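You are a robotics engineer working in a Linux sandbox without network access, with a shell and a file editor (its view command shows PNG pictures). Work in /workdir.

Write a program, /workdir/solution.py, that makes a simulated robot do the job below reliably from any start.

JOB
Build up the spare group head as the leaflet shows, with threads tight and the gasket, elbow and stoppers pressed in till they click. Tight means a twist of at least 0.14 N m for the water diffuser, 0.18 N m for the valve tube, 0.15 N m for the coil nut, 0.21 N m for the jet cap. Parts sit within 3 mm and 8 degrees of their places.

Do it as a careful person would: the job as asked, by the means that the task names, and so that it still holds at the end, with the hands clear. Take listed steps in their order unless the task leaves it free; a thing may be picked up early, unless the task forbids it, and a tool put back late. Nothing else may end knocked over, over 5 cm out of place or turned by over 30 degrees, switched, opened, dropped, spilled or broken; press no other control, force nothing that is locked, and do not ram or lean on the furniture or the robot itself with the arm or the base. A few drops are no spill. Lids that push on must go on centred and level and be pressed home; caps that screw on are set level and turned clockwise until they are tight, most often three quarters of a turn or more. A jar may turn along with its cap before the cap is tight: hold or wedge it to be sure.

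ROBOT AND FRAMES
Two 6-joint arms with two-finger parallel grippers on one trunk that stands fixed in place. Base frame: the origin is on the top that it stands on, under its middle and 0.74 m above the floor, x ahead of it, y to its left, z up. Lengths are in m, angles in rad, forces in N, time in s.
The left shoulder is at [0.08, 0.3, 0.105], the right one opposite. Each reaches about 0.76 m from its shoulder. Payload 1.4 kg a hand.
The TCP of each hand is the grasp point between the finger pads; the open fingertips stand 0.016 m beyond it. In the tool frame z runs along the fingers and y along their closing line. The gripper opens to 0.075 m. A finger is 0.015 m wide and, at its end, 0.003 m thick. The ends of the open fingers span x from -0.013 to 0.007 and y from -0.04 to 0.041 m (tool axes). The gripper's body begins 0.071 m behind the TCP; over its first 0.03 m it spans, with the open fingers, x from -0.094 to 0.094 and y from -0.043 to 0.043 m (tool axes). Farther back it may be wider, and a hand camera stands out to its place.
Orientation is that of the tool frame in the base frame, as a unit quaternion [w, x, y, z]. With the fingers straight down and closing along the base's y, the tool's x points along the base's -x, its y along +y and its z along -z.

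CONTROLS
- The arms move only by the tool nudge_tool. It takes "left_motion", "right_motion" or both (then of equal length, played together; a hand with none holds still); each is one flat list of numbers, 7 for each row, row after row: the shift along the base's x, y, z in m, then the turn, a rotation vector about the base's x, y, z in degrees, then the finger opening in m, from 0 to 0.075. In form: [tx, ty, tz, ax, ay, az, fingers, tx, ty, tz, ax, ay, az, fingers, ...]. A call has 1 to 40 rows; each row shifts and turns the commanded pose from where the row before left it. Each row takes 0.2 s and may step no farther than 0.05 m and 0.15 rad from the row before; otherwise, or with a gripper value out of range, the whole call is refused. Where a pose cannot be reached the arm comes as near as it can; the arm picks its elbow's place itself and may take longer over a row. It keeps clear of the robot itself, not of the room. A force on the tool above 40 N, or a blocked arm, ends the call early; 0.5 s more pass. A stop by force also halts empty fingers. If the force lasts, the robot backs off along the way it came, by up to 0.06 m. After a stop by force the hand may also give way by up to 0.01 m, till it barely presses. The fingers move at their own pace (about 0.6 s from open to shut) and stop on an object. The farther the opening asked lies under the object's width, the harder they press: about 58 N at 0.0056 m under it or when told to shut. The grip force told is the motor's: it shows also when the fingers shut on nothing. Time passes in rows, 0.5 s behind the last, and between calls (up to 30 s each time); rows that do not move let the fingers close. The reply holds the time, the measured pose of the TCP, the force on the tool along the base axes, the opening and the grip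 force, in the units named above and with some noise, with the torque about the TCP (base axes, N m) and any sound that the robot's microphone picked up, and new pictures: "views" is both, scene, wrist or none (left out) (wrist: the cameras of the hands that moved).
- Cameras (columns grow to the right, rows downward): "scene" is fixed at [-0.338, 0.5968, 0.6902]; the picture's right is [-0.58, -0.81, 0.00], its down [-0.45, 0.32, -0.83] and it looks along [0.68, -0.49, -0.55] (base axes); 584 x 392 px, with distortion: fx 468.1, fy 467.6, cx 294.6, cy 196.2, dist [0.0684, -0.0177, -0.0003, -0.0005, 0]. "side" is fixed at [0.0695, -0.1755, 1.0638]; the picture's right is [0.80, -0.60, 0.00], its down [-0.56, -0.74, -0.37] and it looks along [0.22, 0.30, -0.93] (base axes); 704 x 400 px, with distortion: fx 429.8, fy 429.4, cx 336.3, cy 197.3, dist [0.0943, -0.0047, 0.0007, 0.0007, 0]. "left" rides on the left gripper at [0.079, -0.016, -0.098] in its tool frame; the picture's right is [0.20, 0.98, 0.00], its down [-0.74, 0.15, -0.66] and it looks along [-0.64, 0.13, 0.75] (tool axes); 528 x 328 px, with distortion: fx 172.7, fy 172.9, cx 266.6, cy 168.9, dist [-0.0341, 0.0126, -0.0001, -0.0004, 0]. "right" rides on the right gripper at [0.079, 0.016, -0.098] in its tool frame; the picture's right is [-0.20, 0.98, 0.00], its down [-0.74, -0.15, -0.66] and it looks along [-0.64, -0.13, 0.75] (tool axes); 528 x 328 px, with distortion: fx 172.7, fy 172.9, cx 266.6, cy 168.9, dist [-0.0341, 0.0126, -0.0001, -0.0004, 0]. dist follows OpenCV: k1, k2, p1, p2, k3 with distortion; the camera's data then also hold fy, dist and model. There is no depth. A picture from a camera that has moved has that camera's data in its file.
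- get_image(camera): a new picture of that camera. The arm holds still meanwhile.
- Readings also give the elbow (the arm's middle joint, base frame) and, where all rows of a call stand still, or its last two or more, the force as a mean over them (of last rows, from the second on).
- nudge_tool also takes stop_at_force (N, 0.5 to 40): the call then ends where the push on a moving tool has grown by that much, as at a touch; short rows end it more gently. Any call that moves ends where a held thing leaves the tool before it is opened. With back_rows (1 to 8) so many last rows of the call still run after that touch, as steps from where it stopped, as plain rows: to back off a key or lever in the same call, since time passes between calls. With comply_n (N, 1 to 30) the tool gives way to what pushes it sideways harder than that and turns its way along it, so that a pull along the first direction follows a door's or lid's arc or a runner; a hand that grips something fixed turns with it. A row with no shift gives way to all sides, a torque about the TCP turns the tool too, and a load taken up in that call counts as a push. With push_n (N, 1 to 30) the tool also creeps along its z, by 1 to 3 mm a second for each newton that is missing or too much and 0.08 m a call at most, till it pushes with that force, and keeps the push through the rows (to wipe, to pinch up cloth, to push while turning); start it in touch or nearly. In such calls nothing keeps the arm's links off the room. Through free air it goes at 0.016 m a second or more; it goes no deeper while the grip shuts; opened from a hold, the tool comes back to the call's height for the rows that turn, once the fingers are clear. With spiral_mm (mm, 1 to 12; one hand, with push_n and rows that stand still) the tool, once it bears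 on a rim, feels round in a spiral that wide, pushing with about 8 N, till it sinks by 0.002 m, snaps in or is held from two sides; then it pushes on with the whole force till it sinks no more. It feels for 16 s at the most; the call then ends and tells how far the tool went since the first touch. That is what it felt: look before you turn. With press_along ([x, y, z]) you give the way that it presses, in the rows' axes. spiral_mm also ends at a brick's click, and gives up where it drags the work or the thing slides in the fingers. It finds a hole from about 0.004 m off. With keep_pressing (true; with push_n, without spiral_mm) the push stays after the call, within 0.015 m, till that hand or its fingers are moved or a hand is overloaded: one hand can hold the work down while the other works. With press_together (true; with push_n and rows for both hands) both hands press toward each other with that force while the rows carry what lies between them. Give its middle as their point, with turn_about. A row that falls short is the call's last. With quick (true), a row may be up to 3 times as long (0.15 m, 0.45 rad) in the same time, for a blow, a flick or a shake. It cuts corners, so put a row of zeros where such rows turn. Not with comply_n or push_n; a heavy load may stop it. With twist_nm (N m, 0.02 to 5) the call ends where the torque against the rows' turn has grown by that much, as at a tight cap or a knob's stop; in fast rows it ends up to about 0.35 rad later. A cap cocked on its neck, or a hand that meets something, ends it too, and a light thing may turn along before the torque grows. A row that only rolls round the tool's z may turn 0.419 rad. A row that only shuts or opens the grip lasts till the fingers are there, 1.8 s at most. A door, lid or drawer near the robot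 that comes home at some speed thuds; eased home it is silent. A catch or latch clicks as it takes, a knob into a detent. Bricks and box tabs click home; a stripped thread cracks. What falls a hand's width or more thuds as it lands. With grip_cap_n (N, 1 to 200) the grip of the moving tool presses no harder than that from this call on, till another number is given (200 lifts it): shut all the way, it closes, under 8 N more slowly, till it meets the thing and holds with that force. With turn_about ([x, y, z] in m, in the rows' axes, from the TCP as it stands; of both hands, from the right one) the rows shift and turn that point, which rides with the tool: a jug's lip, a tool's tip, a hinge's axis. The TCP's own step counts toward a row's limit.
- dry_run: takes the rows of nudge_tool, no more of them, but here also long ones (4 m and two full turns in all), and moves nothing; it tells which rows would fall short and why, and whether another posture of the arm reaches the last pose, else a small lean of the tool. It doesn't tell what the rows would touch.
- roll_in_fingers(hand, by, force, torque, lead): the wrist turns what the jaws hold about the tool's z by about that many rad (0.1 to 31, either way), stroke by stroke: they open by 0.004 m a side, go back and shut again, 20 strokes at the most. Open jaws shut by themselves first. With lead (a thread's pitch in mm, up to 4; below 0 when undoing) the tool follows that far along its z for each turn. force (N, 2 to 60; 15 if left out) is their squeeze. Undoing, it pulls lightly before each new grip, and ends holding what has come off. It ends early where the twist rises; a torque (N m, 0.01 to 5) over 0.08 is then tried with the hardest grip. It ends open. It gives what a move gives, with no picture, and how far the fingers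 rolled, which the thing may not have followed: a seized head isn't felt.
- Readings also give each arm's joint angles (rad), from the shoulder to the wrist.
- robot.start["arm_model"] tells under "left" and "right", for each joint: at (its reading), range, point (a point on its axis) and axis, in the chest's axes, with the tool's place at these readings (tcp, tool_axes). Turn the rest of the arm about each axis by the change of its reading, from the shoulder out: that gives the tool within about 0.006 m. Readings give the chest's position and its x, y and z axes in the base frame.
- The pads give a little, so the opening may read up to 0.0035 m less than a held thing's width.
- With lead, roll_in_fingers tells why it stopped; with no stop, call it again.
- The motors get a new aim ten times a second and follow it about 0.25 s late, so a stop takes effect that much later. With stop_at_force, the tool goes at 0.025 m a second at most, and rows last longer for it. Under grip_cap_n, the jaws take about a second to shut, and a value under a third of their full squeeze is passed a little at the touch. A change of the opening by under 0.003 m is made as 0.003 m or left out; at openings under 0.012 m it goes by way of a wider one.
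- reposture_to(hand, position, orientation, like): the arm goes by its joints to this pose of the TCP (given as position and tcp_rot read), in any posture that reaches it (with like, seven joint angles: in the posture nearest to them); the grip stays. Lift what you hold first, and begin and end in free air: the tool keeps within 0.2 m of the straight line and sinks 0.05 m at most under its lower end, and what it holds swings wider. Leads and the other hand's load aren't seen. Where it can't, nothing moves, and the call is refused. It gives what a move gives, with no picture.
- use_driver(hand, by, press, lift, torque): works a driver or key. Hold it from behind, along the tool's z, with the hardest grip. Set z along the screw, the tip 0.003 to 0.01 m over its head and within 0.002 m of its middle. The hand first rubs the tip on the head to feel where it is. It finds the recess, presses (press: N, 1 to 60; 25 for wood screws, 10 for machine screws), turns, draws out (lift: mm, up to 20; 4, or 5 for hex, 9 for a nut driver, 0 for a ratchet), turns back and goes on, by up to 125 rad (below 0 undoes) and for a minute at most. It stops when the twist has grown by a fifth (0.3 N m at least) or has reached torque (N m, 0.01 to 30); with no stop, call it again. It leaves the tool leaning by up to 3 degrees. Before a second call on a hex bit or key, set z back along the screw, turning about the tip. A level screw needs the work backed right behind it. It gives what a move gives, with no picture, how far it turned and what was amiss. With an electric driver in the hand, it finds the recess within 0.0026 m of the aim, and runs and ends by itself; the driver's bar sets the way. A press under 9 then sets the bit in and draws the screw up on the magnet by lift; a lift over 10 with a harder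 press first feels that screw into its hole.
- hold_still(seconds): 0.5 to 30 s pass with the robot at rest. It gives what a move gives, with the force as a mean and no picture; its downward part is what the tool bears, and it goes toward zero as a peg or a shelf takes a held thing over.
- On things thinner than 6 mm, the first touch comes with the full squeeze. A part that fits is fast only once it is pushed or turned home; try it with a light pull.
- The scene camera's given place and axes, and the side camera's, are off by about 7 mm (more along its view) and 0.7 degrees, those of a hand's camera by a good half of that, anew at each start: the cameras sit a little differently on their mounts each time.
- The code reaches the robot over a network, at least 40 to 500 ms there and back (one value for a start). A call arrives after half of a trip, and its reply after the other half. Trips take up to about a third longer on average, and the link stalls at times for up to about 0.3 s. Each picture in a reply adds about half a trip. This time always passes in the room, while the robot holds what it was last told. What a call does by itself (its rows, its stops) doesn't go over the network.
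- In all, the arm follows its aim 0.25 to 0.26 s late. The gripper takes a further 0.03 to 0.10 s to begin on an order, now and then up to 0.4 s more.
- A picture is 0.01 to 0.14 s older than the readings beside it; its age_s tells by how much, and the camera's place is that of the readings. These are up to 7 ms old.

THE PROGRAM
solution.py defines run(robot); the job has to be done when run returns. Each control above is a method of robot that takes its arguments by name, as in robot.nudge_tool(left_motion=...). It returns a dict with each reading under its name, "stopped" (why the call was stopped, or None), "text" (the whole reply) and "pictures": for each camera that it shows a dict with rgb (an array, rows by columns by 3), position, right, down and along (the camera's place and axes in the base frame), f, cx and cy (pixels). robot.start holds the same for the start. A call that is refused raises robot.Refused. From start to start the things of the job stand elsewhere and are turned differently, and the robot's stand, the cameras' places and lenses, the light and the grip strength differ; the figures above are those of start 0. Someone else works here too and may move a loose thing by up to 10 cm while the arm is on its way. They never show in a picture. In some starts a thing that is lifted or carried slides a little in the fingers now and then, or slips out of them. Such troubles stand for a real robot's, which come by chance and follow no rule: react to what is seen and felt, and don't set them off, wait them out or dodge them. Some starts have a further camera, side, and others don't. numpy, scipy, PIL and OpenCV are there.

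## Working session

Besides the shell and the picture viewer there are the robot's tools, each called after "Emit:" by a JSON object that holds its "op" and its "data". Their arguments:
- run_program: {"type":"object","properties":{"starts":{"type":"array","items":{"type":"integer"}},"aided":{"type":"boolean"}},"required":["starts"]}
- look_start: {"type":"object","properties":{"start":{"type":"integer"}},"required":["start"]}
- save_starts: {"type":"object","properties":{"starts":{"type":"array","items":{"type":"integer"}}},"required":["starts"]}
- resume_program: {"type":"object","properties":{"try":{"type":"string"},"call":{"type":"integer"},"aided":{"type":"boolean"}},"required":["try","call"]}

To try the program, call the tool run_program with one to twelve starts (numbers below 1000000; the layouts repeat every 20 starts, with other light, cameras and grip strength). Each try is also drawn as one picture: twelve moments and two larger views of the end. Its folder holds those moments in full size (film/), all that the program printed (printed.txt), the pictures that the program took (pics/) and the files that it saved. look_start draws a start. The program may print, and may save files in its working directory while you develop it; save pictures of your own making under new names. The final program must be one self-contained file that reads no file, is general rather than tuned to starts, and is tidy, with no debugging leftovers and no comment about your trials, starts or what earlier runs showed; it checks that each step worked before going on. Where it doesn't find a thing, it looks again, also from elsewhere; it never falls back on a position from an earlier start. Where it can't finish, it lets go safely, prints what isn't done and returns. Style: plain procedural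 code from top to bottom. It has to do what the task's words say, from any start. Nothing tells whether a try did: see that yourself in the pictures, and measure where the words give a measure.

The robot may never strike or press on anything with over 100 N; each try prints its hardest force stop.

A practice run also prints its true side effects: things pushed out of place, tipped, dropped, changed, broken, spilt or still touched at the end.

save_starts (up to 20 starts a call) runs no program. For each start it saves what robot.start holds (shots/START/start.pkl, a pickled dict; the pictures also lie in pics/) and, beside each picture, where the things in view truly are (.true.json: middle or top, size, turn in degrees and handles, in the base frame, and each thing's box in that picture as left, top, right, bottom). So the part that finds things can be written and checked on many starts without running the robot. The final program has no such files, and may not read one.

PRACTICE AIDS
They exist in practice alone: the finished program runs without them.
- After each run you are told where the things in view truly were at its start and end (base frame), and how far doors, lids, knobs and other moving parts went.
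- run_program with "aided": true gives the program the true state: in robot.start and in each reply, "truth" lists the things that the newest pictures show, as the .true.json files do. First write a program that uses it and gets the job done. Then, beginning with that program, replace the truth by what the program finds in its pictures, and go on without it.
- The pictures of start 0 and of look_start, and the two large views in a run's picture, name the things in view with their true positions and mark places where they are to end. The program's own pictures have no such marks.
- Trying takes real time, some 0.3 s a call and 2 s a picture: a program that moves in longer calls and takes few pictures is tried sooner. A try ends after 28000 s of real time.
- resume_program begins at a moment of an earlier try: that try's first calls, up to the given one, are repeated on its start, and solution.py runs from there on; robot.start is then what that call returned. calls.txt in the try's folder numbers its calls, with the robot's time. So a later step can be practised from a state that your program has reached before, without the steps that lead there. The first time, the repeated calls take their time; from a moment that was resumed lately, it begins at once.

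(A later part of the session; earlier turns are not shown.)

```bash
cd /workdir/dev/src; cat f_survey.py f_tracing.py
```

```text
# ---------------------------------------------------------------- finding the head and the trays

# Where the left hand looks from: x, y, z, heading, lean, opening. The right hand does the mirror image.
LOOKOUTS = [(300, 300, 140, 0, 0, 75), (270, 460, 150, 0, 0, 75), (250, 480, 150, 70, 0, 75), (245, 330, 140, 20, 0, 30),
            (300, 360, 130, -85, 0, 75), (290, 170, 130, -100, 0, 75), (270, 140, 140, 0, 0, 75),
            (230, 100, 110, -40, 25, 30), (200, 100, 130, 20, 0, 75), (290, 260, 160, 40, 15, 75)]


def chroma(colours):
    """Green against red and blue against green, whatever the brightness."""
    return np.diff(np.log(colours + 8), axis=-1)


def map_points(z, every=2):
    rows, columns = np.mgrid[:CELLS[0]:every, :CELLS[1]:every]
    return np.dstack([CORNER[0] + CELL * columns, CORNER[1] + CELL * rows, z + 0 * rows])


def glimpse(view, points, farthest=520):
    """The picture's colours at these points, and how much each counts."""
    ahead = moved(inv(view.camera), points)
    spots = pixels(view, ahead)
    distance = norm(ahead, axis=-1)
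    weight = nearest(view.free, spots) * (ahead[..., 2] > 0.4 * distance) * (distance < farthest) * (250 / distance) ** 3
    return sample(view.image, spots), weight


def learn_tint(hand, views):
    """Notes the table's colour, which is the greenest around, as this hand's camera shows it."""
    points = grid(np.arange(120, 380, 8), np.arange(-500, 500, 8), [0])
    tints = np.vstack([chroma(colours[weight > 0]) for colours, weight in (glimpse(view, points) for view in views)])
    green = tints[:, 0] - tints[:, 1]
    hand.tint = np.median(tints[green > np.percentile(green, 70)], axis=0)
    for _ in range(3):
        hand.tint = np.median(tints[norm(tints - hand.tint, axis=1) < 0.06], axis=0)


def table_and_blue(view, points):
    """Whether the points look like the table, whether like the trays and the head's plate, and their weights."""
    colours, weight = glimpse(view, points)
    tint = chroma(colours) - view.hand.tint
    return norm(tint, axis=-1) < 0.075, (tint[..., 1] > 0.11) & (tint[..., 0] > -0.17), weight


def colour_maps(views):
    total = np.zeros((3, *map_points(0).shape[:2]), "f4")
    for view in views:
        table, blue, weight = table_and_blue(view, map_points(4))
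        total += weight * np.array([table, blue, 1 + 0 * weight])
    return total[:2] / (total[2] + 0.05), total[2] / (total[2] + 0.05)


def best_rectangle(inside, around, halves, allowed):
    """The pose of the rectangle that is best filled by one map and framed by the other."""
    offsets = 2 * CELL * np.dstack(np.mgrid[-42:43, -42:43][::-1])
    best = -np.inf, None
    for yaw in range(-90, 90, 4):
        beyond = (np.abs(offsets @ at(yaw=yaw)[:2, :2]) - halves).max(2)
        kernels = [mask / mask.sum() for mask in (beyond < 0, (beyond > 0) & (beyond < 20))]
        merit = allowed * (cv2.filter2D(inside, -1, kernels[0]) + cv2.filter2D(around, -1, kernels[1]) / 2)
        cell = np.unravel_index(merit.argmax(), merit.shape)
        best = max(best, (merit[cell], at(*map_points(0)[cell], yaw)), key=lambda choice: choice[0])
    return best[1]


def body_shape(body):
    return built() if body == "head" else TRAY


def in_sight(view, body):
    """How much of the body the picture shows, weighted by how near it is."""
    corners = body_shape(body)[0].corners
    points = grid(*np.linspace(corners.min(0), corners.max(0), 9).T, [10])
    return np.minimum(glimpse(view, moved(body_pose(body), points))[1], 1).mean()


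def adjust(views, bodies, method, reaches):
    """Fits the calibration and the bodies' places to all the pictures at once."""
    belief, before = inv(job.doubt), job.state
    for reach in reaches:
        square, pull = belief.copy(), belief @ (before - job.state)
        for view in views:
            place_view(view)
            for body in bodies:
                if in_sight(view, body) > 0.05:
                    slopes, noise = body_doubt(view, body)
                    more = method(view, body_shape(body), body_pose(body), reach)
                    share = slopes.T @ inv(more[0] @ noise + np.eye(6) * max(1, reach / 2) ** 2 * 4)
                    square, pull = square + share @ more[0] @ slopes, pull + share @ more[1]
        job.state = job.state + np.linalg.solve(square, pull)
    job.doubt = inv(square)
    for view in views:
        place_view(view)


def likeness(views, body, pose, method):
    """How well a body that is put at this pose can be laid on the three pictures that show it best."""
    total = 0
    put_body(body, pose, 10, 4)
    for view in sorted(views, key=lambda view: -in_sight(view, body))[:3]:
        slopes, noise = body_doubt(view, body)
        total += fit([view], body_shape(body), pose, slopes @ job.doubt @ slopes.T + noise, (25, 20, 12, 8, 5, 3), method=method).total
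    return total


def find_bodies(views, bodies, radius):
    """Finds these bodies afresh, this far from where they were: roughly by colour, then exactly by their edges."""
    (table, blue), known = colour_maps(views)
    points, filled = map_points(0), known - table + blue / 2
    near = (points[..., 0] > 150) & (points[..., 0] < 420)
    for body, side in (("left tray", 1), ("right tray", -1), ("head", 0)):
        if body in bodies:
            allowed = near & (side * points[..., 1] > 60 if side else np.abs(points[..., 1]) < 300)
            allowed &= norm(points - body_pose(body)[:3, 3], axis=2) < radius
            rough = best_rectangle(blue if side else filled, table, body_shape(body)[0].corners.max(0), allowed)
            ways = [rough, rough @ at(yaw=90)][:1 + abs(side)]
            put_body(body, max(ways, key=lambda pose: likeness(views, body, pose, by_colour)), 15, 6)
        filled[(np.abs(moved(inv(body_pose(body)), points)[..., :2]) < TRAY[0].corners.max(0)).all(2)] = 0
    adjust(views, bodies, by_colour, (30, 25, 20, 15, 10, 7, 5, 4, 3))
    if "head" in bodies:
        near = [view for view in views if in_sight(view, "head") > 0.15]
        ways = [sum(fit([view], built(), body_pose("head") @ at(yaw=yaw), spread(2, 2, 2, 0.5, 0.5, 0.5)).total
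                    for view in near) for yaw in (0, 180)]
        job.state[BODIES["head"]][2] += np.pi * np.argmax(ways)
        adjust(near, ["head"], by_edges, (3, 2, 2))
    for view in views:
        place_view(view)


def within(body, points, grow=0):
    half = body_shape(body)[0].corners.max(0)
    return (np.abs(moved(inv(body_pose(body)), points)[..., :2]) < half + grow).all(-1)


def map_ground(views):
    """Maps the furniture: whatever else covers the table, and the bench that begins behind its far edge."""
    points, votes = map_points(0, 1), 0
    for view in views:
        table, _, weight = table_and_blue(view, points)
        votes += table * np.minimum(weight, 0.5)
    table = cv2.morphologyEx((votes > 0.3).astype("u1"), cv2.MORPH_OPEN, round_kernel(10))
    _, labels, sizes, _ = cv2.connectedComponentsWithStats(table)
    table = labels == 1 + sizes[1:, cv2.CC_STAT_AREA].argmax()
    x, y = points[..., 0], points[..., 1]
    ends = [np.median((x * table).max(1)[np.abs(y[:, 0] - middle) < 150]) for middle in (-200, 200)]
    beyond = x - np.mean(ends) - y * (ends[1] - ends[0]) / 400
    covered = ~table & (beyond < 0) & (x > 130) & ~np.any([within(body, points, 8) for body in BODIES], axis=0)
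    covered = cv2.dilate(cv2.morphologyEx(covered.astype("u1"), cv2.MORPH_OPEN, round_kernel(50)), round_kernel(10))
    inside = CELL * cv2.distanceTransform(covered, cv2.DIST_L2, 3)
    job.ground = np.maximum(covered * np.clip(38 + inside / 2, 48, 105), 400 * (beyond > 28)).astype("f4")
    job.bare = (job.ground == 0) & (beyond < 0) & (x > 110)


def steady(view):
    """Shifts the picture's camera a little, so that the bodies in it lie exactly where they are known to be."""
    belief, tool, shift = inv(2 * JITTER), view.tool, np.zeros(6)
    bodies = [body for body in BODIES if in_sight(view, body) > 0.05]
    for reach in (5, 3, 2):
        square, pull = belief.copy(), -belief @ shift
        for body in bodies:
            across = -carry_twist(inv(body_pose(body)) @ view.tool)
            more = by_colour(view, body_shape(body), body_pose(body), reach)
            square, pull = square + across.T @ more[0] @ across / 2, pull + across.T @ more[1] / 2
        shift += np.linalg.solve(square, pull)
        view.tool = tool @ twist(shift)
        view.camera = view.tool @ view.mount


def best_views(views, place, most=5):
    points = place + grid([-12, 12], [-12, 12], [12])
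    weights = [(glimpse(view, points)[1] * visible(view, points)).mean() for view in views]
    return [views[index] for index in np.argsort(weights)[::-1][:most] if weights[index] > 0.2]


# ---------------------------------------------------------------- finding the parts

MIDDLE = np.array([280, 0, 0])
LIKELY, SURE = 0.36, 0.55


def height_of(name):
    return max(solid.high for solid in SHAPES[name])


def girth_of(name):
    return max(solid.radius for solid in SHAPES[name])


def period_of(name):
    """After how many degrees a part looks the same again; nought if it is round."""
    sides = [len(solid.corners) for solid in SHAPES[name] if solid.corners is not None]
    return 0 if not sides else 60 if sides == [6] else 360


def support(points):
    """The height of what a part would stand on."""
    return np.select([within("head", points), within("left tray", points) | within("right tray", points)],
                     [HEAD[0].high, FLOOR], 0)


def hue(views, name, poses):
    """How well the colours fit the part's own in each pose, from nought to one."""
    solid, own = SHAPES[name][0], np.array(TINTS.get(name, PLAIN))
    radius = (solid.hole + solid.radius) / 2 if solid.hole else solid.radius * (0.75 if name == "valve tube" else 0.4)
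    spots = circle(solid.middle, radius, solid.high - 1, 99)[::2, :3]
    points = spots @ np.swapaxes(poses[:, :3, :3], 1, 2) + poses[:, None, :3, 3]
    total, count = np.zeros(len(poses)), 1
    for view in views:
        colours, weight = glimpse(view, points)
        weight = weight * visible(view, points)
        miss = norm(chroma(colours) - view.hand.tint - own, axis=-1) / (0.05 + 0.3 * norm(own - PLAIN))
        total, count = total + ((weight > 0) * np.exp(-miss ** 2 / 2)).sum(1), count + (weight > 0).sum(1)
    return total / count


def ways_to_rest(name, lying):
    """The poses in which a part may rest on a level top at the origin."""
    if lying:
        tipped = at(-height_of(name) / 2, 0, 0.9 * girth_of(name)) @ twist([0, 0, 0, 0, np.pi / 2, 0])
        return [at(yaw=yaw) @ tipped for yaw in range(0, 360, 15)]
    ways = [at(yaw=yaw) for yaw in {0: [0], 60: [0, 30], 360: [0, 22, 45, 67]}[period_of(name)]]
    return ways + [at(z=PEG_TOP - FLOOR)] * (height_of(name) < 4)


def polish(views, name, pose, sigma=2):
    """Lays a part that rests at a known height on the pictures."""
    shape, period, standing = SHAPES[name], period_of(name), tilt_of(pose) < 45
    place, turned = at(*pose[:3, 3]), at(*-pose[:3, 3]) @ pose
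    yaws = np.arange(0, period or 1, 7.5) if standing else span(10, 5)
    for _ in range(2):
        tries = [place @ at(*shift) @ turned for shift in grid(span(1.5 * sigma, 1), span(1.5 * sigma, 1))]
        total, count = scores(views, shape, place @ turned, tries, 3)
        place = at(*tries[np.argmax(total / np.sqrt(count + 10))][:3, 3])
        if len(yaws) == 1:
            break
        tries = [at(yaw=yaw) @ turned for yaw in yaws]
        turned = max(tries, key=lambda turn: np.subtract(*scores(views, shape, place @ turn, [place @ turn], 3) * np.c_[1, 0.1].T))
        yaws = span(5, 5)
    level = carry_twist(inv(turned))
    doubt = level @ spread(sigma, sigma, 0.5, 0.3, 0.3, 5 if period or not standing else 0.01) @ level.T
    found = fit(views, shape, place @ turned, doubt, (2, 1.5, 1.5))
    found.merit = found.match + 0.35 * hue(views, name, found.pose[None])[0]
    return found


def vacant(part, places):
    """Whether the other parts leave room for this one at these places."""
    free = np.ones(len(places), bool)
    for other in job.parts:
        if other is not part and other.pose is not None:
            apart = norm(places[:, :2] - middle_of(other)[:2], axis=1)
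            free &= apart > girth_of(other.name) * 0.8 + girth_of(part.name) * 0.7
    return free


def free_places(part, middle, radius):
    """The places near the middle where the part may stand."""
    places = grid(span(radius, 3), span(radius, 3), [0]) + [*middle[:2], 0]
    places = places[nearest(job.bare, cells(places))]
    places[:, 2] = support(places)
    barred = within("head", places, -8)
    if part.handled:
        barred = hidden(built()[1:], np.array([0, 0, 1e5]), moved(inv(body_pose("head")), places), 3)
    return places[vacant(part, places) & ~barred]


def middle_of(part):
    return moved(part.pose, [0, 0, height_of(part.name) / 2])


def sightings(views, part, places, lying=False, most=5):
    """The likeliest poses of the part among these places, the best first."""
    shape, rough = SHAPES[part.name], []
    tiles, labels = np.unique(places[:, :2] // 75, axis=0, return_inverse=True)
    for label in range(len(tiles)):
        own = places[labels.ravel() == label]
        near = best_views(views, own.mean(0), 4)
        for way in ways_to_rest(part.name, lying) if near else []:
            poses = np.tile(way, (len(own), 1, 1))
            poses[:, :3, 3] += own
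            colour = hue(near, part.name, poses)
            poses, colour = poses[colour > 0.12], colour[colour > 0.12]
            if len(poses):
                total, count = scores(near, shape, at(*own.mean(0)) @ way, poses, max(3, girth_of(part.name) / 3))
                merit = total / (count + 10) + 0.2 * colour
                rough += [(merit[index], poses[index]) for index in np.argsort(-merit)[:12]]
    found = []
    for _, pose in sorted(rough, key=lambda choice: -choice[0]):
        if len(found) < most and all(norm(pose[:3, 3] - other.pose[:3, 3]) > 7 for other in found):
            found.append(polish(best_views(views, pose[:3, 3]), part.name, pose))
    return sorted(found, key=lambda one: -one.merit)


def candidates(views, part, middle, radius):
    """The likeliest poses of the part near the middle, standing or lying, the best first."""
    places = free_places(part, middle, radius)
    found = sightings(views, part, places)
    if height_of(part.name) > girth_of(part.name) * 1.3 and (part.handled or not found or found[0].merit < SURE):
        found += sightings(views, part, places, lying=True)
    return sorted(found, key=lambda one: -one.merit)


def find_parts(views, parts):
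    """Gives each of these parts the best sighting that no other part explains better."""
    choices = [(found, part) for part in parts for found in candidates(views, part, MIDDLE, 700)]
    for found, part in sorted(choices, key=lambda choice: -choice[0].merit):
        if part.pose is None and found.merit > LIKELY and vacant(part, found.pose[None, :3, 3])[0]:
            part.pose = found.pose
            FOUND(part, found)  #dev


def prepare(views):
    """Makes the pictures ready for finding parts in them."""
    for view in views:
        steady(view)
        view.blockers = [(built(), body_pose("head"))]
    return views


def survey():
    """Looks the table over with both hands, calibrates them, and finds the head, the trays and the parts."""
    views = [new_view(hand, job.reply) for hand in job.hands]
    for hand in job.hands:
        own = []
        for x, y, z, heading, lean, width in LOOKOUTS:
            own.append(look(hand, posture([x, hand.side * y, z], hand.side * heading, lean), width=width, pace=45))
        move(hand, parking(hand), pace=45)
        calibrate_mount(hand, own[:5])
        for view in own:
            aim_view(view)
        learn_tint(hand, own)
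        views += own
    for view in views:
        aim_view(view)
    find_bodies(views, BODIES, 1000)
    map_ground(views)
    prepare(views)
    for names in BY_SIZE:
        find_parts(views, [part for part in job.parts if part.name in names])


def look_around(places, turns=(-70, 0, 70)):
    """Pictures of these places from several sides, each by the nearest empty hand."""
    views = []
    for place, turn in itertools.product(places, turns):
        hand = min(job.hands, key=lambda hand: (hand.held is not None, norm(place[:2] - hand.base)))
        radial = bearing(place[:2] - hand.base)
        choices = grid(np.arange(170, 520, 25), span(30, 7.5), place[2] + np.array([80, 100, 125, 155]), [-15, 0, 15, 30])
        poses = np.array([posture(polar(hand, out, radial + swing, z, 0)[:3, 3], radial + turn, lean)
                          for out, swing, z, lean in choices])
        ahead = (inv(poses @ hand.camera) @ [*place, 1])[:, :3]
        cost = norm(ahead, axis=1) + 250 * norm(ahead / norm(ahead, axis=1)[:, None] - [0, -0.3, 0.954], axis=1)
        map_room(hand, least=50)
        cost[~(reach_margin(hand, poses) > 3) | (clearance(hand, poses, 75, 2) < 5)] = np.inf
        if np.isfinite(cost.min()):
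            views.append(new_view(hand, travel(hand, poses[cost.argmin()], 75, rest=2, views="wrist")))
    return views


def find_again(body):
    """Finds a body that has been moved, and takes along the parts that were on it."""
    before = body_pose(body)
    riders = [part for part in job.parts if part.pose is not None and within(body, middle_of(part))]
    find_bodies(look_around(before[:3, 3] + grid([0], [-70, 70], [30])), [body], 140)
    if body != "head":
        put_body(body, body_pose(body) @ at(yaw=180 * (before[:2, 0] @ body_pose(body)[:2, 0] < 0)), 1.5, 0.7)
    for part in riders:
        part.pose = body_pose(body) @ inv(before) @ part.pose
    note("  found again", body, (body_pose(body) - before)[:2, 3].round(), round(yaw_of(inv(before) @ body_pose(body))))  #dev


def search_views(places):
    """Looks round these places, and goes after any body that is not where it was."""
    views = look_around([np.array([*place[:2], 15]) for place in places])
    for body in BODIES:
        showing = [view for view in views if in_sight(view, body) > 0.25]
        if showing and all(observe(view, body) is None for view in showing):
            find_again(body)
    return prepare(views)


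def look_for(part):
    """Searches for a part ever more widely from where it was last, and looks closely at whatever resembles it."""
    part.pose, last, best = None, part.last, SimpleNamespace(merit=LIKELY, pose=None)
    ring = last + np.array([[0, 130, 0], [0, -130, 0], [-100, 0, 0]])
    everywhere = grid([250], [-480, -330, -170, 0, 170, 330, 480], [0])
    for places, radius in (([last], 125), (ring, 250), (everywhere, 1000)):
        for found in candidates(search_views(places), part, last, radius)[:3]:
            place = found.pose[:3, 3]
            if len(places) == 1 and norm((place - last)[:2]) < 5:
                found.merit += 0.12
            elif found.merit > 0.3 and (len(places) > 1 or norm((place - last)[:2]) > 45):
                found = max(candidates(search_views([place]), part, place, 25), key=lambda one: one.merit, default=best)
            note("  candidate", found.pose if found.pose is None else found.pose[:3, 3].round(), "%.2f" % found.merit, true_local(part.name))  #dev
            best = max(best, found, key=lambda one: one.merit)
            if best.merit > SURE:
                break
        if best.merit > SURE:
            break
    if best.pose is None:
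        raise Trouble("the %s is nowhere to be seen" % part.name)
    part.pose, part.seen_closely = best.pose, True
    FOUND(part, best)  #dev


def sight_head(view):
    """Returns the head's pose as this picture shows it."""
    shift = observe(view, "head")
    if shift is None:
        believed = body_pose("head")
        put_body("head", seek([view], built(), believed, span(18, 2), span(18, 2), span(9, 1.5), spacing=6), 2, 1)
        shift = observe(view, "head")
        if shift is None:
            put_body("head", believed, 2, 1)
            job.head_lost = True
            raise Trouble("the head is not where it was")
    return shift @ body_pose("head")
```

```bash
cd /workdir/dev/src; cat g_handling.py h_job.py
```

```text
# ---------------------------------------------------------------- planning a carry

def lies(part):
    return tilt_of(part.pose) > 45


def is_thin(part):
    return height_of(part.name) < 4


def leans_for(part):
    """The angles between the fingers and the part's axis that are worth trying."""
    if lies(part):
        return [side * lean for side in (1, -1) for lean in (45, 50, 55, 60, 65, 70, 80, 90, 100)]
    return [0, 5, 10, 15, 20, 25, 30, 35, 40, -10, -20]


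def grips(part, lean, lift):
    """The tool's poses, in the part's frame, in which it may hold the part."""
    how, headings = part.how, np.arange(0, 360, 10)
    if lies(part):
        headings = bearing(part.pose[2, :2]) + np.array([0, 180])
    elif how.turn == 180:
        headings = np.add.outer([90, 270], span(30, 15)).ravel()
    elif how.turn:
        headings = np.arange(0, 360, how.turn) + 90
    return np.array([posture([0, 0, how.hold], heading, lean) @ at(0, aside, how.depth - TIP - lift)
                     for heading in headings for aside in {how.aside, -how.aside}])


def pick_strain(hand, part, poses):
    return strain(hand, poses, min(75, part.how.width + 9), 30)


def place_strain(hand, part, poses, rise):
    return strain(hand, at(z=4) @ poses, part.how.width + 5, rise)


def pick_costs(hand, part):
    """For each lean of the tool, the grips with which the hand can take the part, and their costs."""
    choices = []
    for lean in leans_for(part):
        for lift in (0, 1.5, 3):
            holds = grips(part, lean, lift)
            cost = pick_strain(hand, part, part.pose @ holds) + 2 * lift
            usable = np.flatnonzero(np.isfinite(cost)) if part.how.keyed else np.argsort(cost)[:1]
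            choices += [(cost[index], holds[index]) for index in usable if np.isfinite(cost[index])]
            if np.isfinite(cost.min()):
                break
    return sorted(choices, key=lambda choice: choice[0])


def plan_carry(part, targets, rise, onward=0):
    """The least awkward way to take the part to one of the targets, coming down on it from this height."""
    best = SimpleNamespace(cost=np.inf)
    for hand in job.hands:
        map_room(hand, part)
        for pick, hold in pick_costs(hand, part):
            if pick < best.cost:
                cost = pick + place_strain(hand, part, targets @ hold, rise) + onward
                if cost.min() < best.cost:
                    best = SimpleNamespace(cost=cost.min(), hand=hand, hold=hold, target=targets[cost.argmin()])
    return best


def seats(part):
    """The poses in which the fingers may leave the part on the head."""
    how = part.how
    return np.array([body_pose("head") @ how.seat @ at(z=how.drop, yaw=yaw) for yaw in range(0, 1 if how.keyed else 360, 10)])


def approach_of(how):
    """From how high above the place where it is let go a part is brought down on the head."""
    return how.entry - how.seat[2, 3] - how.drop + 3


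def resting_places(part, level):
    """Poses on the bare table, well clear of everything, for a part that rests at the origin in the level pose."""
    map_room(job.hands[0], part)
    places = grid(np.arange(150, 420, 25), np.arange(-300, 301, 25), [0])
    room = cv2.distanceTransform(((job.heights[0] == 0) & job.bare).astype("u1"), cv2.DIST_L2, 3) * CELL
    places = places[nearest(room, cells(places)) > girth_of(part.name) + 18]
    return np.array([at(*place, yaw) @ level for place in places for yaw in range(0, 360, 20)]).reshape(-1, 4, 4)


def plan_relay(part):
    """A carry to a place on the table from which the part can then be fitted."""
    middle = middle_of(part)
    poses = resting_places(part, at(-middle[0], -middle[1], -support(middle)) @ part.pose)
    onward = np.full(len(poses), np.inf)
    for hand, lean in itertools.product(job.hands if len(poses) else [], leans_for(part)):
        map_room(hand, part)
        for hold in grips(part, lean, 1.5)[:None if lies(part) or part.how.keyed else 1]:
            fitting = place_strain(hand, part, seats(part) @ hold, approach_of(part.how) + 8).min()
            if fitting < np.inf:
                onward = np.minimum(onward, fitting + pick_strain(hand, part, poses @ hold))
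    plan = plan_carry(part, poses[onward < np.inf], 30, onward[onward < np.inf]) if np.isfinite(onward).any() else None
    if plan is None or plan.cost == np.inf:
        raise Trouble("neither arm can bring the %s to the head" % part.name)
    return plan


# ---------------------------------------------------------------- picking up and putting down

def sight_part(view, part):
    """Fits a resting part in a close picture, at the height at which that picture shows the tray or the head."""
    body = max(BODIES, key=lambda body: in_sight(view, body))
    view.blockers = loose(part)
    shift = observe(view, body) if in_sight(view, body) > 0.1 else None
    guess = part.pose
    if shift is not None:
        guess = at(*moved(shift, guess[:3, 3]) - guess[:3, 3]) @ guess
    found = polish([view], part.name, guess, 4)
    if found.match < 0.35:
        farther = polish([view], part.name, guess, 10)
        found = farther if farther.match > found.match + 0.15 else found
    found.turn = np.degrees(untwist(found.pose @ inv(guess))[5])
    found.pose = at(*found.pose[:3, 3], found.turn) @ frame(guess[:3, :3], 0)
    return found


def holds_part(hand, part):
    return part.how.width - 5 < opening(hand) < part.how.width * 1.16 + 2


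def pick_up(hand, part, hold):
    """Takes the part. Returns False without touching it if it lies otherwise than the grip was planned for."""
    how = part.how
    travel(hand, raised(part.pose @ hold, 32), min(75, how.width + 12))
    note_sag(hand)
    view = look(hand, raised(part.pose @ hold, 32), pace=8)
    found = sight_part(view, part)
    DEBUG(view, part, found, "pick")  #dev
    trusted, part.seen_closely = part.seen_closely, False
    if found.match < 0.2 and not trusted:
        part.pose = None
        raise Trouble("the %s is not where it was" % part.name)
    shifted = norm(found.pose[:3, 3] - part.pose[:3, 3])
    part.pose = found.pose if found.match > 0.1 else part.pose
    if found.match > 0.2 and (abs(found.turn) > 15 or shifted > 9):
        return False
    goal = raised(part.pose @ hold, -part.deeper)
    settle(hand, raised(goal, 12), 0.7, 3)
    if lies(part) or is_thin(part) and part.pose[2, 3] < support(middle_of(part)) + 4:
        lower(hand, raised(goal, -6))
        relax(hand)
    else:
        move(hand, goal, pace=5)
        settle(hand, goal, 0.7, 3)
    view = look(hand, width=0, rest=8, grip_cap_n=how.squeeze)
    note("  gripped", job.robot.n, round(opening(hand), 1), job.reply[hand.name + "_grasp_force"], (where(hand)[:3, 3] - goal[:3, 3]).round(1))  #dev
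    if not holds_part(hand, part):
        part.deeper = min(part.deeper + 1.5, 3) * is_thin(part)
        raise Trouble("the fingers missed the %s" % part.name)
    guess = view.tool @ at(0, (inv(hold) - inv(view.tool) @ part.pose)[1, 3], 0) @ inv(view.tool) @ part.pose
    held = carry_twist(inv(guess) @ frame(view.tool[:3, :3], guess[:3, 3]))
    found = fit([view], SHAPES[part.name], guess, held @ spread(0.8, 0.2, 0.3, 0.2, 0.5, 4 * bool(how.turn) + 0.01) @ held.T)
    DEBUG(view, part, found, "low")  #dev
    hand.held, part.grip, part.pose, part.handled = part, inv(view.tool) @ found.pose, None, True
    see_load(hand, look(hand, raised(where(hand), 32), pace=10))
    return True


def see_load(hand, view):
    """Checks that the part is still in the fingers, and follows it if it sits otherwise in them than believed."""
    part = hand.held
    shape, pose = SHAPES[part.name], view.tool @ part.grip
    if not holds_part(hand, part):
        raise Trouble("the %s has slipped out" % part.name)
    ahead = at(yaw=yaw_of(view.tool))[:3, 0]
    shifts = [way * ahead for way in np.r_[0, -1.5:3.6:0.5]] + [[0, 0, -slide] for slide in np.arange(2, 12, 0.5)]
    total, count = scores([view], shape, pose, [at(*shift) @ pose for shift in shifts])
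    merits = total / (count + 10)
    DEBUG(view, part, SimpleNamespace(pose=pose, match=merits[0], count=count[0]), "held %s:%.2f" % (np.round([np.dot(shifts[merits.argmax()], ahead), shifts[merits.argmax()][2]], 1), merits.max()))  #dev
    if merits.max() > max(0.25, merits[0] + 0.1):
        part.grip = inv(view.tool) @ at(*shifts[merits.argmax()]) @ pose


def release(hand):
    """Takes the strain off and opens the fingers."""
    part = hand.held
    relax(hand)
    part.pose, hand.held = where(hand) @ part.grip, None
    part.last = middle_of(part)
    play(hand, [], min(75, opening(hand) + 8), rest=3)
    note("  open", job.robot.n, true_local(part.name))  #dev


def put_down(hand, pose):
    part = hand.held
    see_load(hand, new_view(hand, travel(hand, raised(pose, 32) @ inv(part.grip), rest=2, views="wrist")))
    settle(hand, raised(pose, 12) @ inv(part.grip), 1, 3)
    lower(hand, raised(pose, -5) @ inv(part.grip))
    release(hand)
    part.pose = at(*part.pose[:2, 3] - pose[:2, 3]) @ pose
    move(hand, raised(where(hand), 35), pace=10)


def set_aside(hand):
    """Puts the held part down on the table, upright if the arm can manage that, else as it hangs."""
    part = hand.held
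    now = where(hand) @ part.grip
    level = at() if tilt_of(now) < 30 or tilt_of(part.grip) > 140 else ways_to_rest(part.name, True)[0]
    level = level @ at(yaw=bearing(level[2, :2]) - bearing(-part.grip[2, :2]))
    poses = resting_places(part, level)
    map_room(hand, part)
    cost = place_strain(hand, part, poses @ inv(part.grip), 30) + norm(poses[:, :3, 3] - now[:3, 3], axis=1) / 50
    if not np.isfinite(cost).any():
        raise Trouble("no place to put the %s down" % part.name)
    put_down(hand, poses[cost.argmin()])


# ---------------------------------------------------------------- fitting

# Where a part that is held up is tried next: ahead of the hand's camera and to its left.
PECKS = [(-1.8, 0), (1.8, 0), (0, 1.8), (0, -1.8), (-3.5, 0), (3.5, 0), (-2, 2), (2, -2), (2, 2), (-2, -2)]


def line_up(hand, seat):
    """Brings the held part over its seat, which is given in the head's frame. Returns the tool's goal on the seat."""
    part, rise = hand.held, approach_of(hand.held.how)
    goal = body_pose("head") @ seat @ inv(part.grip)
    travel(hand, raised(goal, rise + 14))
    for height in (rise + 14, rise + 1):
        note_sag(hand)
        view = look(hand, raised(goal, height), pace=8)
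        see_load(hand, view)
        view.blockers = [(SHAPES[part.name], view.tool @ part.grip)] + loose()
        goal = sight_head(view) @ seat @ inv(part.grip)
    settle(hand, raised(goal, rise), 0.5)
    note("  over", job.robot.n, true_local(part.name))  #dev
    return goal


def push(hand, goal, most):
    """Bears down until something clicks or the force is this great. Tells whether it clicked."""
    clicks = job.clicks
    for _ in range(25):
        sink(hand, goal, 5)
        note("  push", job.robot.n, (where(hand)[:3, 3] - goal[:3, 3]).round(1), force(hand), true_local(job.current.name))  #dev
        if job.clicks > clicks or force(hand)[2] > most or height_over(hand, goal) < -7:
            break
    return job.clicks > clicks


def insert(hand, seat):
    """Lowers the held part on its seat, trying beside it wherever it is held up, and lets it go."""
    part, clicks = hand.held, job.clicks
    how, goal = part.how, line_up(hand, seat)
    slack, beyond = how.slack + part.deeper, 0 if how.press else 3
    spot, middle, lowest, pecks = goal, goal, np.inf, []
    for _ in range(18):
        lower(hand, raised(spot, -beyond), 6 if height_over(hand, goal) > 30 else 4)
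        height = height_over(hand, goal)
        if not holds_part(hand, part):
            raise Trouble("the %s has slipped out" % part.name)
        if height < slack:
            if how.press == 0 and job.clicks == clicks:
                push(hand, at(*(where(hand) - goal)[:2, 3]) @ goal, 30)
            part.placed, part.clicked, part.turned = True, job.clicks > clicks, 0
            return release(hand)
        if height < lowest - 3:
            middle, lowest, pecks = at(*(where(hand) - goal)[:2, 3]) @ goal, height, list(PECKS)
        if not pecks:
            break
        spot = at(*moved(at(yaw=yaw_of(goal)), [*pecks.pop(0), 0])) @ middle
        note("  peck", job.robot.n, round(height, 1), len(pecks))  #dev
        move(hand, raised(where(hand), 4), raised(spot, height + 4), pace=6)
        sink(hand, spot, 0)
    raise Trouble("the %s does not go on" % how.name)


def on_seat(views, part):
    """How well the pictures show the part on its seat, and at which height above it they show it best."""
    shape, seat = SHAPES[part.name], body_pose("head") @ part.how.seat
    seat = seat @ at(yaw=yaw_of(inv(seat) @ part.pose))
    rises, shifts, merits = np.arange(-2, part.how.entry - part.how.seat[2, 3] + 3), grid([-1, 0, 1], [-1, 0, 1]), []
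    for view in views:
        view.blockers = [(built(), body_pose("head"))]
    for rise in rises:
        total, count = scores(views, shape, raised(seat, rise), [at(*shift, rise) @ seat for shift in shifts])
        merits.append((total / (count + 10) - 0.03 * norm(shifts, axis=1)).max())
    best, seated = np.argmax(merits), np.max(np.array(merits)[rises < part.how.drop + 4])
    [DEBUG(view, part, SimpleNamespace(pose=raised(seat, rises[best]), match=merits[best], count=0), "insp %d" % rises[best]) for view in views[-2:]]  #dev
    note("  inspect", np.round(merits[:14], 2), true_local(part.name))  #dev
    return SimpleNamespace(seated=seated, match=merits[best], pose=raised(seat, rises[best]))


def inspect(part, views):
    """Checks that a part that was let go sits on its seat, with more pictures if these leave a doubt."""
    place = moved(body_pose("head") @ part.how.seat, [0, 0, height_of(part.name) / 2])
    for view in views:
        view.blockers = [(SHAPES[part.name], body_pose("head") @ part.how.seat)] + loose(part)
        view.camera = inv(sight_head(view) @ inv(body_pose("head"))) @ view.camera
    found = on_seat(views, part)
    if found.seated > 0.2 and found.match < found.seated + 0.1:
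        return
    more = look_around([place], (-60, 60))
    for view in more:
        view.camera = inv(sight_head(view) @ inv(body_pose("head"))) @ view.camera
    found = on_seat(views + more, part)
    elsewhere = candidates(views + more, part, place, 130) if found.match < 0.2 else []
    note("  elsewhere", [(one.pose[:3, 3].round(), round(one.merit, 2)) for one in elsewhere[:2]])  #dev
    if elsewhere and elsewhere[0].merit > SURE:
        part.placed, part.pose, part.last = False, None, elsewhere[0].pose[:3, 3]
        raise Trouble("the %s has fallen off" % part.name)
    if found.match > max(0.25, found.seated + 0.1):
        part.placed, part.pose = False, found.pose
        raise Trouble("the %s sits too high" % part.name)


def sweep(hand, part, width):
    """How far the hand can turn a part on the head clockwise in one stroke, and the pose to begin in."""
    best, how = SimpleNamespace(worth=0, stroke=0), part.how
    map_room(hand, part)
    for lean in (0, 10, 20, 30):
        poses = np.array([at(*part.pose[:3, 3]) @ posture([0, 0, how.hold], -heading, lean) @ at(z=how.depth - TIP)
                          for heading in range(0, 360, 5)])
        roll = np.degrees(solve_arm(hand, poses)[:, 5])
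        free = np.isfinite(strain(hand, at(z=3) @ poses, width, 0)) & (np.abs(roll) < 110)
        for first in np.flatnonzero(free):
            stroke = 5 * (np.roll(free, -first).argmin() - 1)
            if stroke - 2 * lean > best.worth:
                best = SimpleNamespace(worth=stroke - 2 * lean, stroke=stroke, start=poses[first])
        if best.stroke >= 60:
            break
    return best


def turning(hand, place, angles, lead=0):
    """The commands that turn the tool clockwise about an upright axis, sinking by the lead for each degree."""
    read_true = read_pose(hand) @ inv(where(hand))
    pivot = moved(read_true, place) - offset(hand)[:3]
    return [at(*pivot - [0, 0, lead * angle]) @ frame(rotation(-np.radians(angle) * read_true[:3, 2]), 0) @ at(*-pivot) @ hand.aim
            for angle in angles]


def tighten(hand, place, torque):
    """Turns on in small steps as long as the part resists. Tells whether it reached the torque."""
    felt = [0]
    for count in range(14):
        felt.append(play(hand, turning(hand, place, [2.5]), rest=1)[hand.name + "_wrist_torque"][2])
        if min(felt[-2:]) > torque or count > 3 and max(felt[-2:]) < 0.2:
            break
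    note("  tighten", np.round(felt, 2), true_local(job.current.name), true_local("solenoid coil") if job.current.name == "coil nut" else "")  #dev
    return min(felt[-2:]) > torque


def screw(part):
    """Turns a part that sits on its thread clockwise, stroke by stroke, until it is tight. Returns the hand."""
    how, width, lead = part.how, part.how.width + 12, part.how.drop / part.how.thread
    seat, last = body_pose("head") @ how.seat, max(how.thread, part.turned) + 600
    part.pose = raised(seat, max(0, how.drop - lead * part.turned))
    hand = max(job.hands, key=lambda hand: sweep(hand, part, width).worth - norm(where(hand)[:3, 3] - seat[:3, 3]) / 10)
    if sweep(hand, part, width).stroke < 20:
        raise Trouble("no room to turn the %s" % part.name)
    view = new_view(hand, travel(hand, raised(sweep(hand, part, width).start, 25), width, rest=2, views="wrist"))
    view.blockers = [(SHAPES[part.name], part.pose)] + loose(part)
    seat = sight_head(view) @ how.seat
    plan = None
    while part.turned < last:
        part.pose = raised(seat, max(0, how.drop - lead * part.turned))
        first, plan = plan is None, sweep(hand, part, width)
        if plan.stroke < 15:
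            raise Trouble("no room to turn the %s" % part.name)
        if first:
            settle(hand, raised(plan.start, 12), 1, 2)
            sag = hand.sag
        hand.sag = sag
        play(hand, steps(hand, hand.aim, order(hand, raised(plan.start, 1), sag), 40, 22), width)
        settle(hand, plan.start, 1, 3)
        sag, heading = hand.sag, yaw_of(where(hand))
        play(hand, [], 0, rest=5, grip_cap_n=200)
        if not holds_part(hand, part):
            raise Trouble("the fingers missed the %s" % part.name)
        fast = np.clip(how.thread - 200 - part.turned, 0, plan.stroke) // 20 * 20 * (tilt_of(plan.start) > 175)
        angles = np.r_[np.arange(20, fast + 1, 20), np.arange(fast + 8, plan.stroke + 1, 8)]
        poses = turning(hand, part.pose[:3, 3], angles, lead)
        reply = play(hand, [raised(pose, -1.5 * (part.turned < 300)) for pose in poses], twist_nm=0.2)
        note("  stroke", job.robot.n, hand.name, round(part.turned), plan.stroke, (where(hand)[:3, 3] - plan.start[:3, 3]).round(1), round(opening(hand), 1), job.reply[hand.name + "_wrist_torque"], true_local(part.name), true_local("solenoid coil") if part.name == "coil nut" else "")  #dev
        if reply["stopped"]:
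            play(hand, [raised(hand.aim, -sag[2])])
        tight = reply["stopped"] and tighten(hand, part.pose[:3, 3], how.torque + 0.22)
        part.turned += max(20, (heading - yaw_of(where(hand)) + 60) % 360 - 60)
        if tight:
            relax(hand)
        play(hand, [], width, rest=2)
        if tight:
            note("  tight after", round(part.turned))  #dev
            return hand
    raise Trouble("the %s did not come tight" % part.name)


def press(part):
    """Pushes a part that lies on its seat home with the fingertips, from up to three sides. Returns the hand."""
    how, choices, tried = part.how, [], []
    top = how.seat @ at(z=height_of(part.name))
    for hand, lean in itertools.product(job.hands, (0, 10, 20, 30)):
        map_room(hand, part)
        poses = np.array([top @ posture([0, 0, 0], heading, lean) @ at(z=-TIP) for heading in range(0, 360, 10)])
        cost = strain(hand, at(z=12) @ body_pose("head") @ poses, how.press, 20) + 2 * parked(hand) + lean / 3
        choices += [(one, hand, pose) for one, pose in zip(cost, poses) if one < np.inf]
    for _, hand, pose in sorted(choices, key=lambda choice: choice[0]):
        if all(abs(wrap(yaw_of(pose) - heading, 180)) > 50 for heading in tried):
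            tried.append(yaw_of(pose))
            view = new_view(hand, travel(hand, raised(body_pose("head") @ pose, 30), max(how.press, 40), rest=2, views="wrist"))
            view.blockers = [(SHAPES[part.name], part.pose)] + loose(part)
            goal = sight_head(view) @ pose
            play(hand, [], how.press, rest=3)
            settle(hand, raised(goal, 14))
            part.clicked = push(hand, goal, 33)
            move(hand, raised(where(hand), 15), pace=10)
            if part.clicked:
                return hand
    raise Trouble("the %s did not click" % part.name)


# ---------------------------------------------------------------- the job

def fetch(part):
    """Finds the part and takes it with a hand that can fit it, by way of the table if need be."""
    for _ in range(6):
        if part.pose is None:
            look_for(part)
        part.last = middle_of(part)
        plan = plan_carry(part, seats(part), approach_of(part.how) + 8)
        direct = plan.cost < 45
        if not direct:
            plan = plan_relay(part)
        note(" plan", job.robot.n, plan.hand.name, "cost %.1f lean %.0f" % (plan.cost, 180 - tilt_of(plan.hold)), "direct" if direct else plan.target[:3, 3])  #dev
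        if pick_up(plan.hand, part, plan.hold):
            if direct:
                return plan.hand, inv(body_pose("head")) @ plan.target
            put_down(plan.hand, plan.target)
    raise Trouble("the %s could not be fetched" % part.name)


def add_to_head(part):
    """Makes a fitted part a piece of the head's shape."""
    how = part.how
    for solid in SHAPES[part.name]:
        low, high = solid.low + how.seat[2, 3], solid.high + how.seat[2, 3]
        if solid.corners is not None and how.keyed:
            job.added.append(prism(solid.corners + how.seat[:2, 3], low, high, "", solid.hole))
        else:
            edges = solid.edges.replace("b", "") if solid.corners is None else ""
            job.added.append(disc(solid.radius, low, high, edges, solid.hole, *how.seat[:2, 3]))
    job.parts = [other for other in job.parts if other is not part]


def recover(part):
    """Gets the hands clear after a step that went wrong, and notes whether the part has been lost."""
    for hand in job.hands:
        if not parked(hand) or hand.held is not None:
            move(hand, where(hand), pace=6, rest=4)
            if hand.held is not None and opening(hand) < part.how.width - 5:
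                part.last, hand.held = where(hand)[:3, 3], None
            if hand.held is None:
                play(hand, [], min(75, max(opening(hand), part.how.width) + 8), rest=3)
            goals = [raised(where(hand), by) for by in (25, 12, 0)]
            move(hand, goals[np.argmax(reach_margin(hand, goals) > -8)], pace=10)
    if job.head_lost:
        job.head_lost = False
        find_again("head")


def fit_part(part):
    """One step of the leaflet. After a mishap it goes on from wherever the part then is."""
    how, hand, seat, refused = part.how, None, None, 0
    for attempt in range(8):
        try:
            if attempt:
                recover(part)
            if hand is not None and hand.held is not None and (seat is None or refused > 1):
                set_aside(hand)
            if part.placed and attempt and not part.clicked:
                inspect(part, [])
            if not part.placed:
                if hand is None or hand.held is None:
                    hand, seat, refused = None, None, 0
                    hand, seat = fetch(part)
                refused += 1
                insert(hand, seat)
                if not how.torque and how.press is None:
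                    inspect(part, [look(hand, raised(where(hand), 30), pace=10)])
            if how.torque:
                hand = screw(part)
            elif how.press is not None and not part.clicked:
                hand = press(part)
            return add_to_head(part)
        except (Trouble, job.robot.Refused) as trouble:
            note("TROUBLE", job.robot.n, trouble, true_local(part.name))  #dev
            hand = next((one for one in job.hands if one.held is not None), hand)
            reason = trouble
    raise Trouble(reason)


def start_job(robot):
    job.robot, job.reply, job.clicks, job.added, job.head_lost = robot, dict(robot.start), 0, [], False
    start_calibration()
    job.hands = [new_hand("left", 0), new_hand("right", 1)]
    job.parts = [SimpleNamespace(name=how.name, how=how, pose=None, last=MIDDLE, seen_closely=False, handled=False,
                                 deeper=0, placed=False, turned=0, clicked=False) for how in LEAFLET]


def finish():
    """Puts down what a hand still holds and takes both hands away from the work."""
    for hand in job.hands:
        if hand.held is not None:
            set_aside(hand)
    for hand in job.hands:
        if not parked(hand):
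            travel(hand, parking(hand))


def run(robot):
    start_job(robot)
    try:
        survey()
        for part in list(job.parts):
            STEP(part)  #dev
            fit_part(part)
            DONE(part)  #dev
        print("The group head is built up.")
    except (Trouble, robot.Refused) as trouble:
        print("Stopped because %s. Not fitted: %s." % (trouble, ", ".join(part.name for part in job.parts)))
    try:
        finish()
    except (Trouble, robot.Refused) as trouble:
        print("The hands could not be put away: %s." % trouble)
```

```bash
cd /workdir; ls runs | tail -20; ls runs/034_start1 | head -50; cat dev/s.sh; cat dev/lg.py; cat solution.py; ls start0 start0/pics
```

```text
033_start20
033_start21
033_start22
033_start23
033_start24
033_start25
033_start26
033_start27
033_start28
034_start0
034_start1
034_start2
034_start3
034_start4
034_start5
035_start0
035_start1
035_start2
035_start5
036_start1
calls.txt
dbg_087_water_diffuser.png
dbg_113_shower_cup.png
dbg_146_blue_gasket.png
dbg_179_flow_jet.png
dbg_202_jet_strainer.png
dbg_228_copper_ring.png
dbg_292_jet_cap.png
dbg_326_valve_seal.png
dbg_363_valve_plunger.png
dbg_444_valve_tube.png
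dbg_488_solenoid_coil.png
dbg_511_coil_washer.png
dbg_603_coil_nut.png
dbg_631_drain_elbow.png
dbg_662_red_stopper.png
dbg_691_red_stopper.png
film
film.png
ground.pkl
log.pkl
notes.txt
pics
printed.txt
snaps.pkl
solution.py
#!/bin/bash
# short notes of runs: dev/s.sh 033 [starts]
r=$1; shift; cd /workdir/runs
for d in $(if [ $# = 0 ]; then ls -d ${r}_*; else for k in "$@"; do echo ${r}_start$k; done; fi); do echo "== $d"; grep -E "^(STEP|TROUBLE|FAILED|DONE|  tight after| plan|[A-Za-z.]*(Error|Trouble|Refused))|heard|left the tool" $d/notes.txt | cut -c1-${W:-150}; done
import sys; sys.path.insert(0,'/workdir/dev')
from tools import *
run=glob.glob('/workdir/runs/'+sys.argv[1]+'*')[0] if '_' not in sys.argv[1] else '/workdir/runs/%03d_start%s'%(int(sys.argv[1].split('_')[0]),sys.argv[1].split('_')[1])
h=sys.argv[2];a,b=int(sys.argv[3]),int(sys.argv[4]);names=sys.argv[5:]
offline(pickle.load(open('/workdir/shots/0/start.pkl','rb')));last=None
for n,nm,kw,r in load(run+'/log.pkl'):
    job.reply={**job.reply,**r}
    if truth('spare group head'): job.true_head=truth('spare group head')[0]
    if a<=n<=b:
        t=' '.join(true_local(x) for x in names)
        if os.environ.get('CH'):
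            if t!=last: print(n,t)
            last=t;continue
        m=np.reshape(kw.get(h+'_motion',np.zeros(7)),(-1,7))
        print(n,'%.1f'%r['clock'],len(m),(1000*m[:,:3].sum(0)).round(1),'w%.0f'%(1000*m[-1,6]),'->',(1000*np.array(r[h+'_position'])).round(1),np.array(r[h+'_wrist_force']),'%.1f'%(1000*r[h+'_width']),*([np.degrees(read_angles(getattr(job,h))).round()] if os.environ.get('J') else []),t,extra_text(r)[:200])
import sys; sys.path.insert(0,'/workdir/dev')
from tools import *
def run(robot):
    resume(robot,'034_start1',443);hand=job.left;how=LEAFLET[9]
    part=SimpleNamespace(name=how.name,how=how,pose=body_pose('head')@how.seat);job.current=part
    del job.added[-4:]
    hand.sag=offset(hand)
    def st(tag): note(tag,job.robot.n,job.reply['left_wrist_torque'],force(hand),round(yaw_of(where(hand)),1),round(opening(hand),1),true_local('valve tube'))
    plan=sweep(hand,part,37)
    play(hand,steps(hand,hand.aim,order(hand,raised(plan.start,2),hand.sag),40,22),37);settle(hand,raised(plan.start,1),1,3);st('start')
    play(hand,[],0,rest=5,grip_cap_n=200);st('grip')
    for i in range(24):
        play(hand,turning(hand,part.pose[:3,3],[2]),rest=2);st('turn')
        m=job.reply['left_wrist_torque'][2]
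        if m>.4 and not hasattr(job,'held_once'):
            job.held_once=1
            for j in range(3): play(hand,[],rest=20);st('hold')
        if m>.75: break
    for i in range(24):
        play(hand,turning(hand,part.pose[:3,3],[-2.5]),rest=2);st('back')
start0:
pics

start0/pics:
000_left.json
000_left.png
000_right.json
000_right.png
000_scene.json
000_scene.png
000_side.json
000_side.png
```

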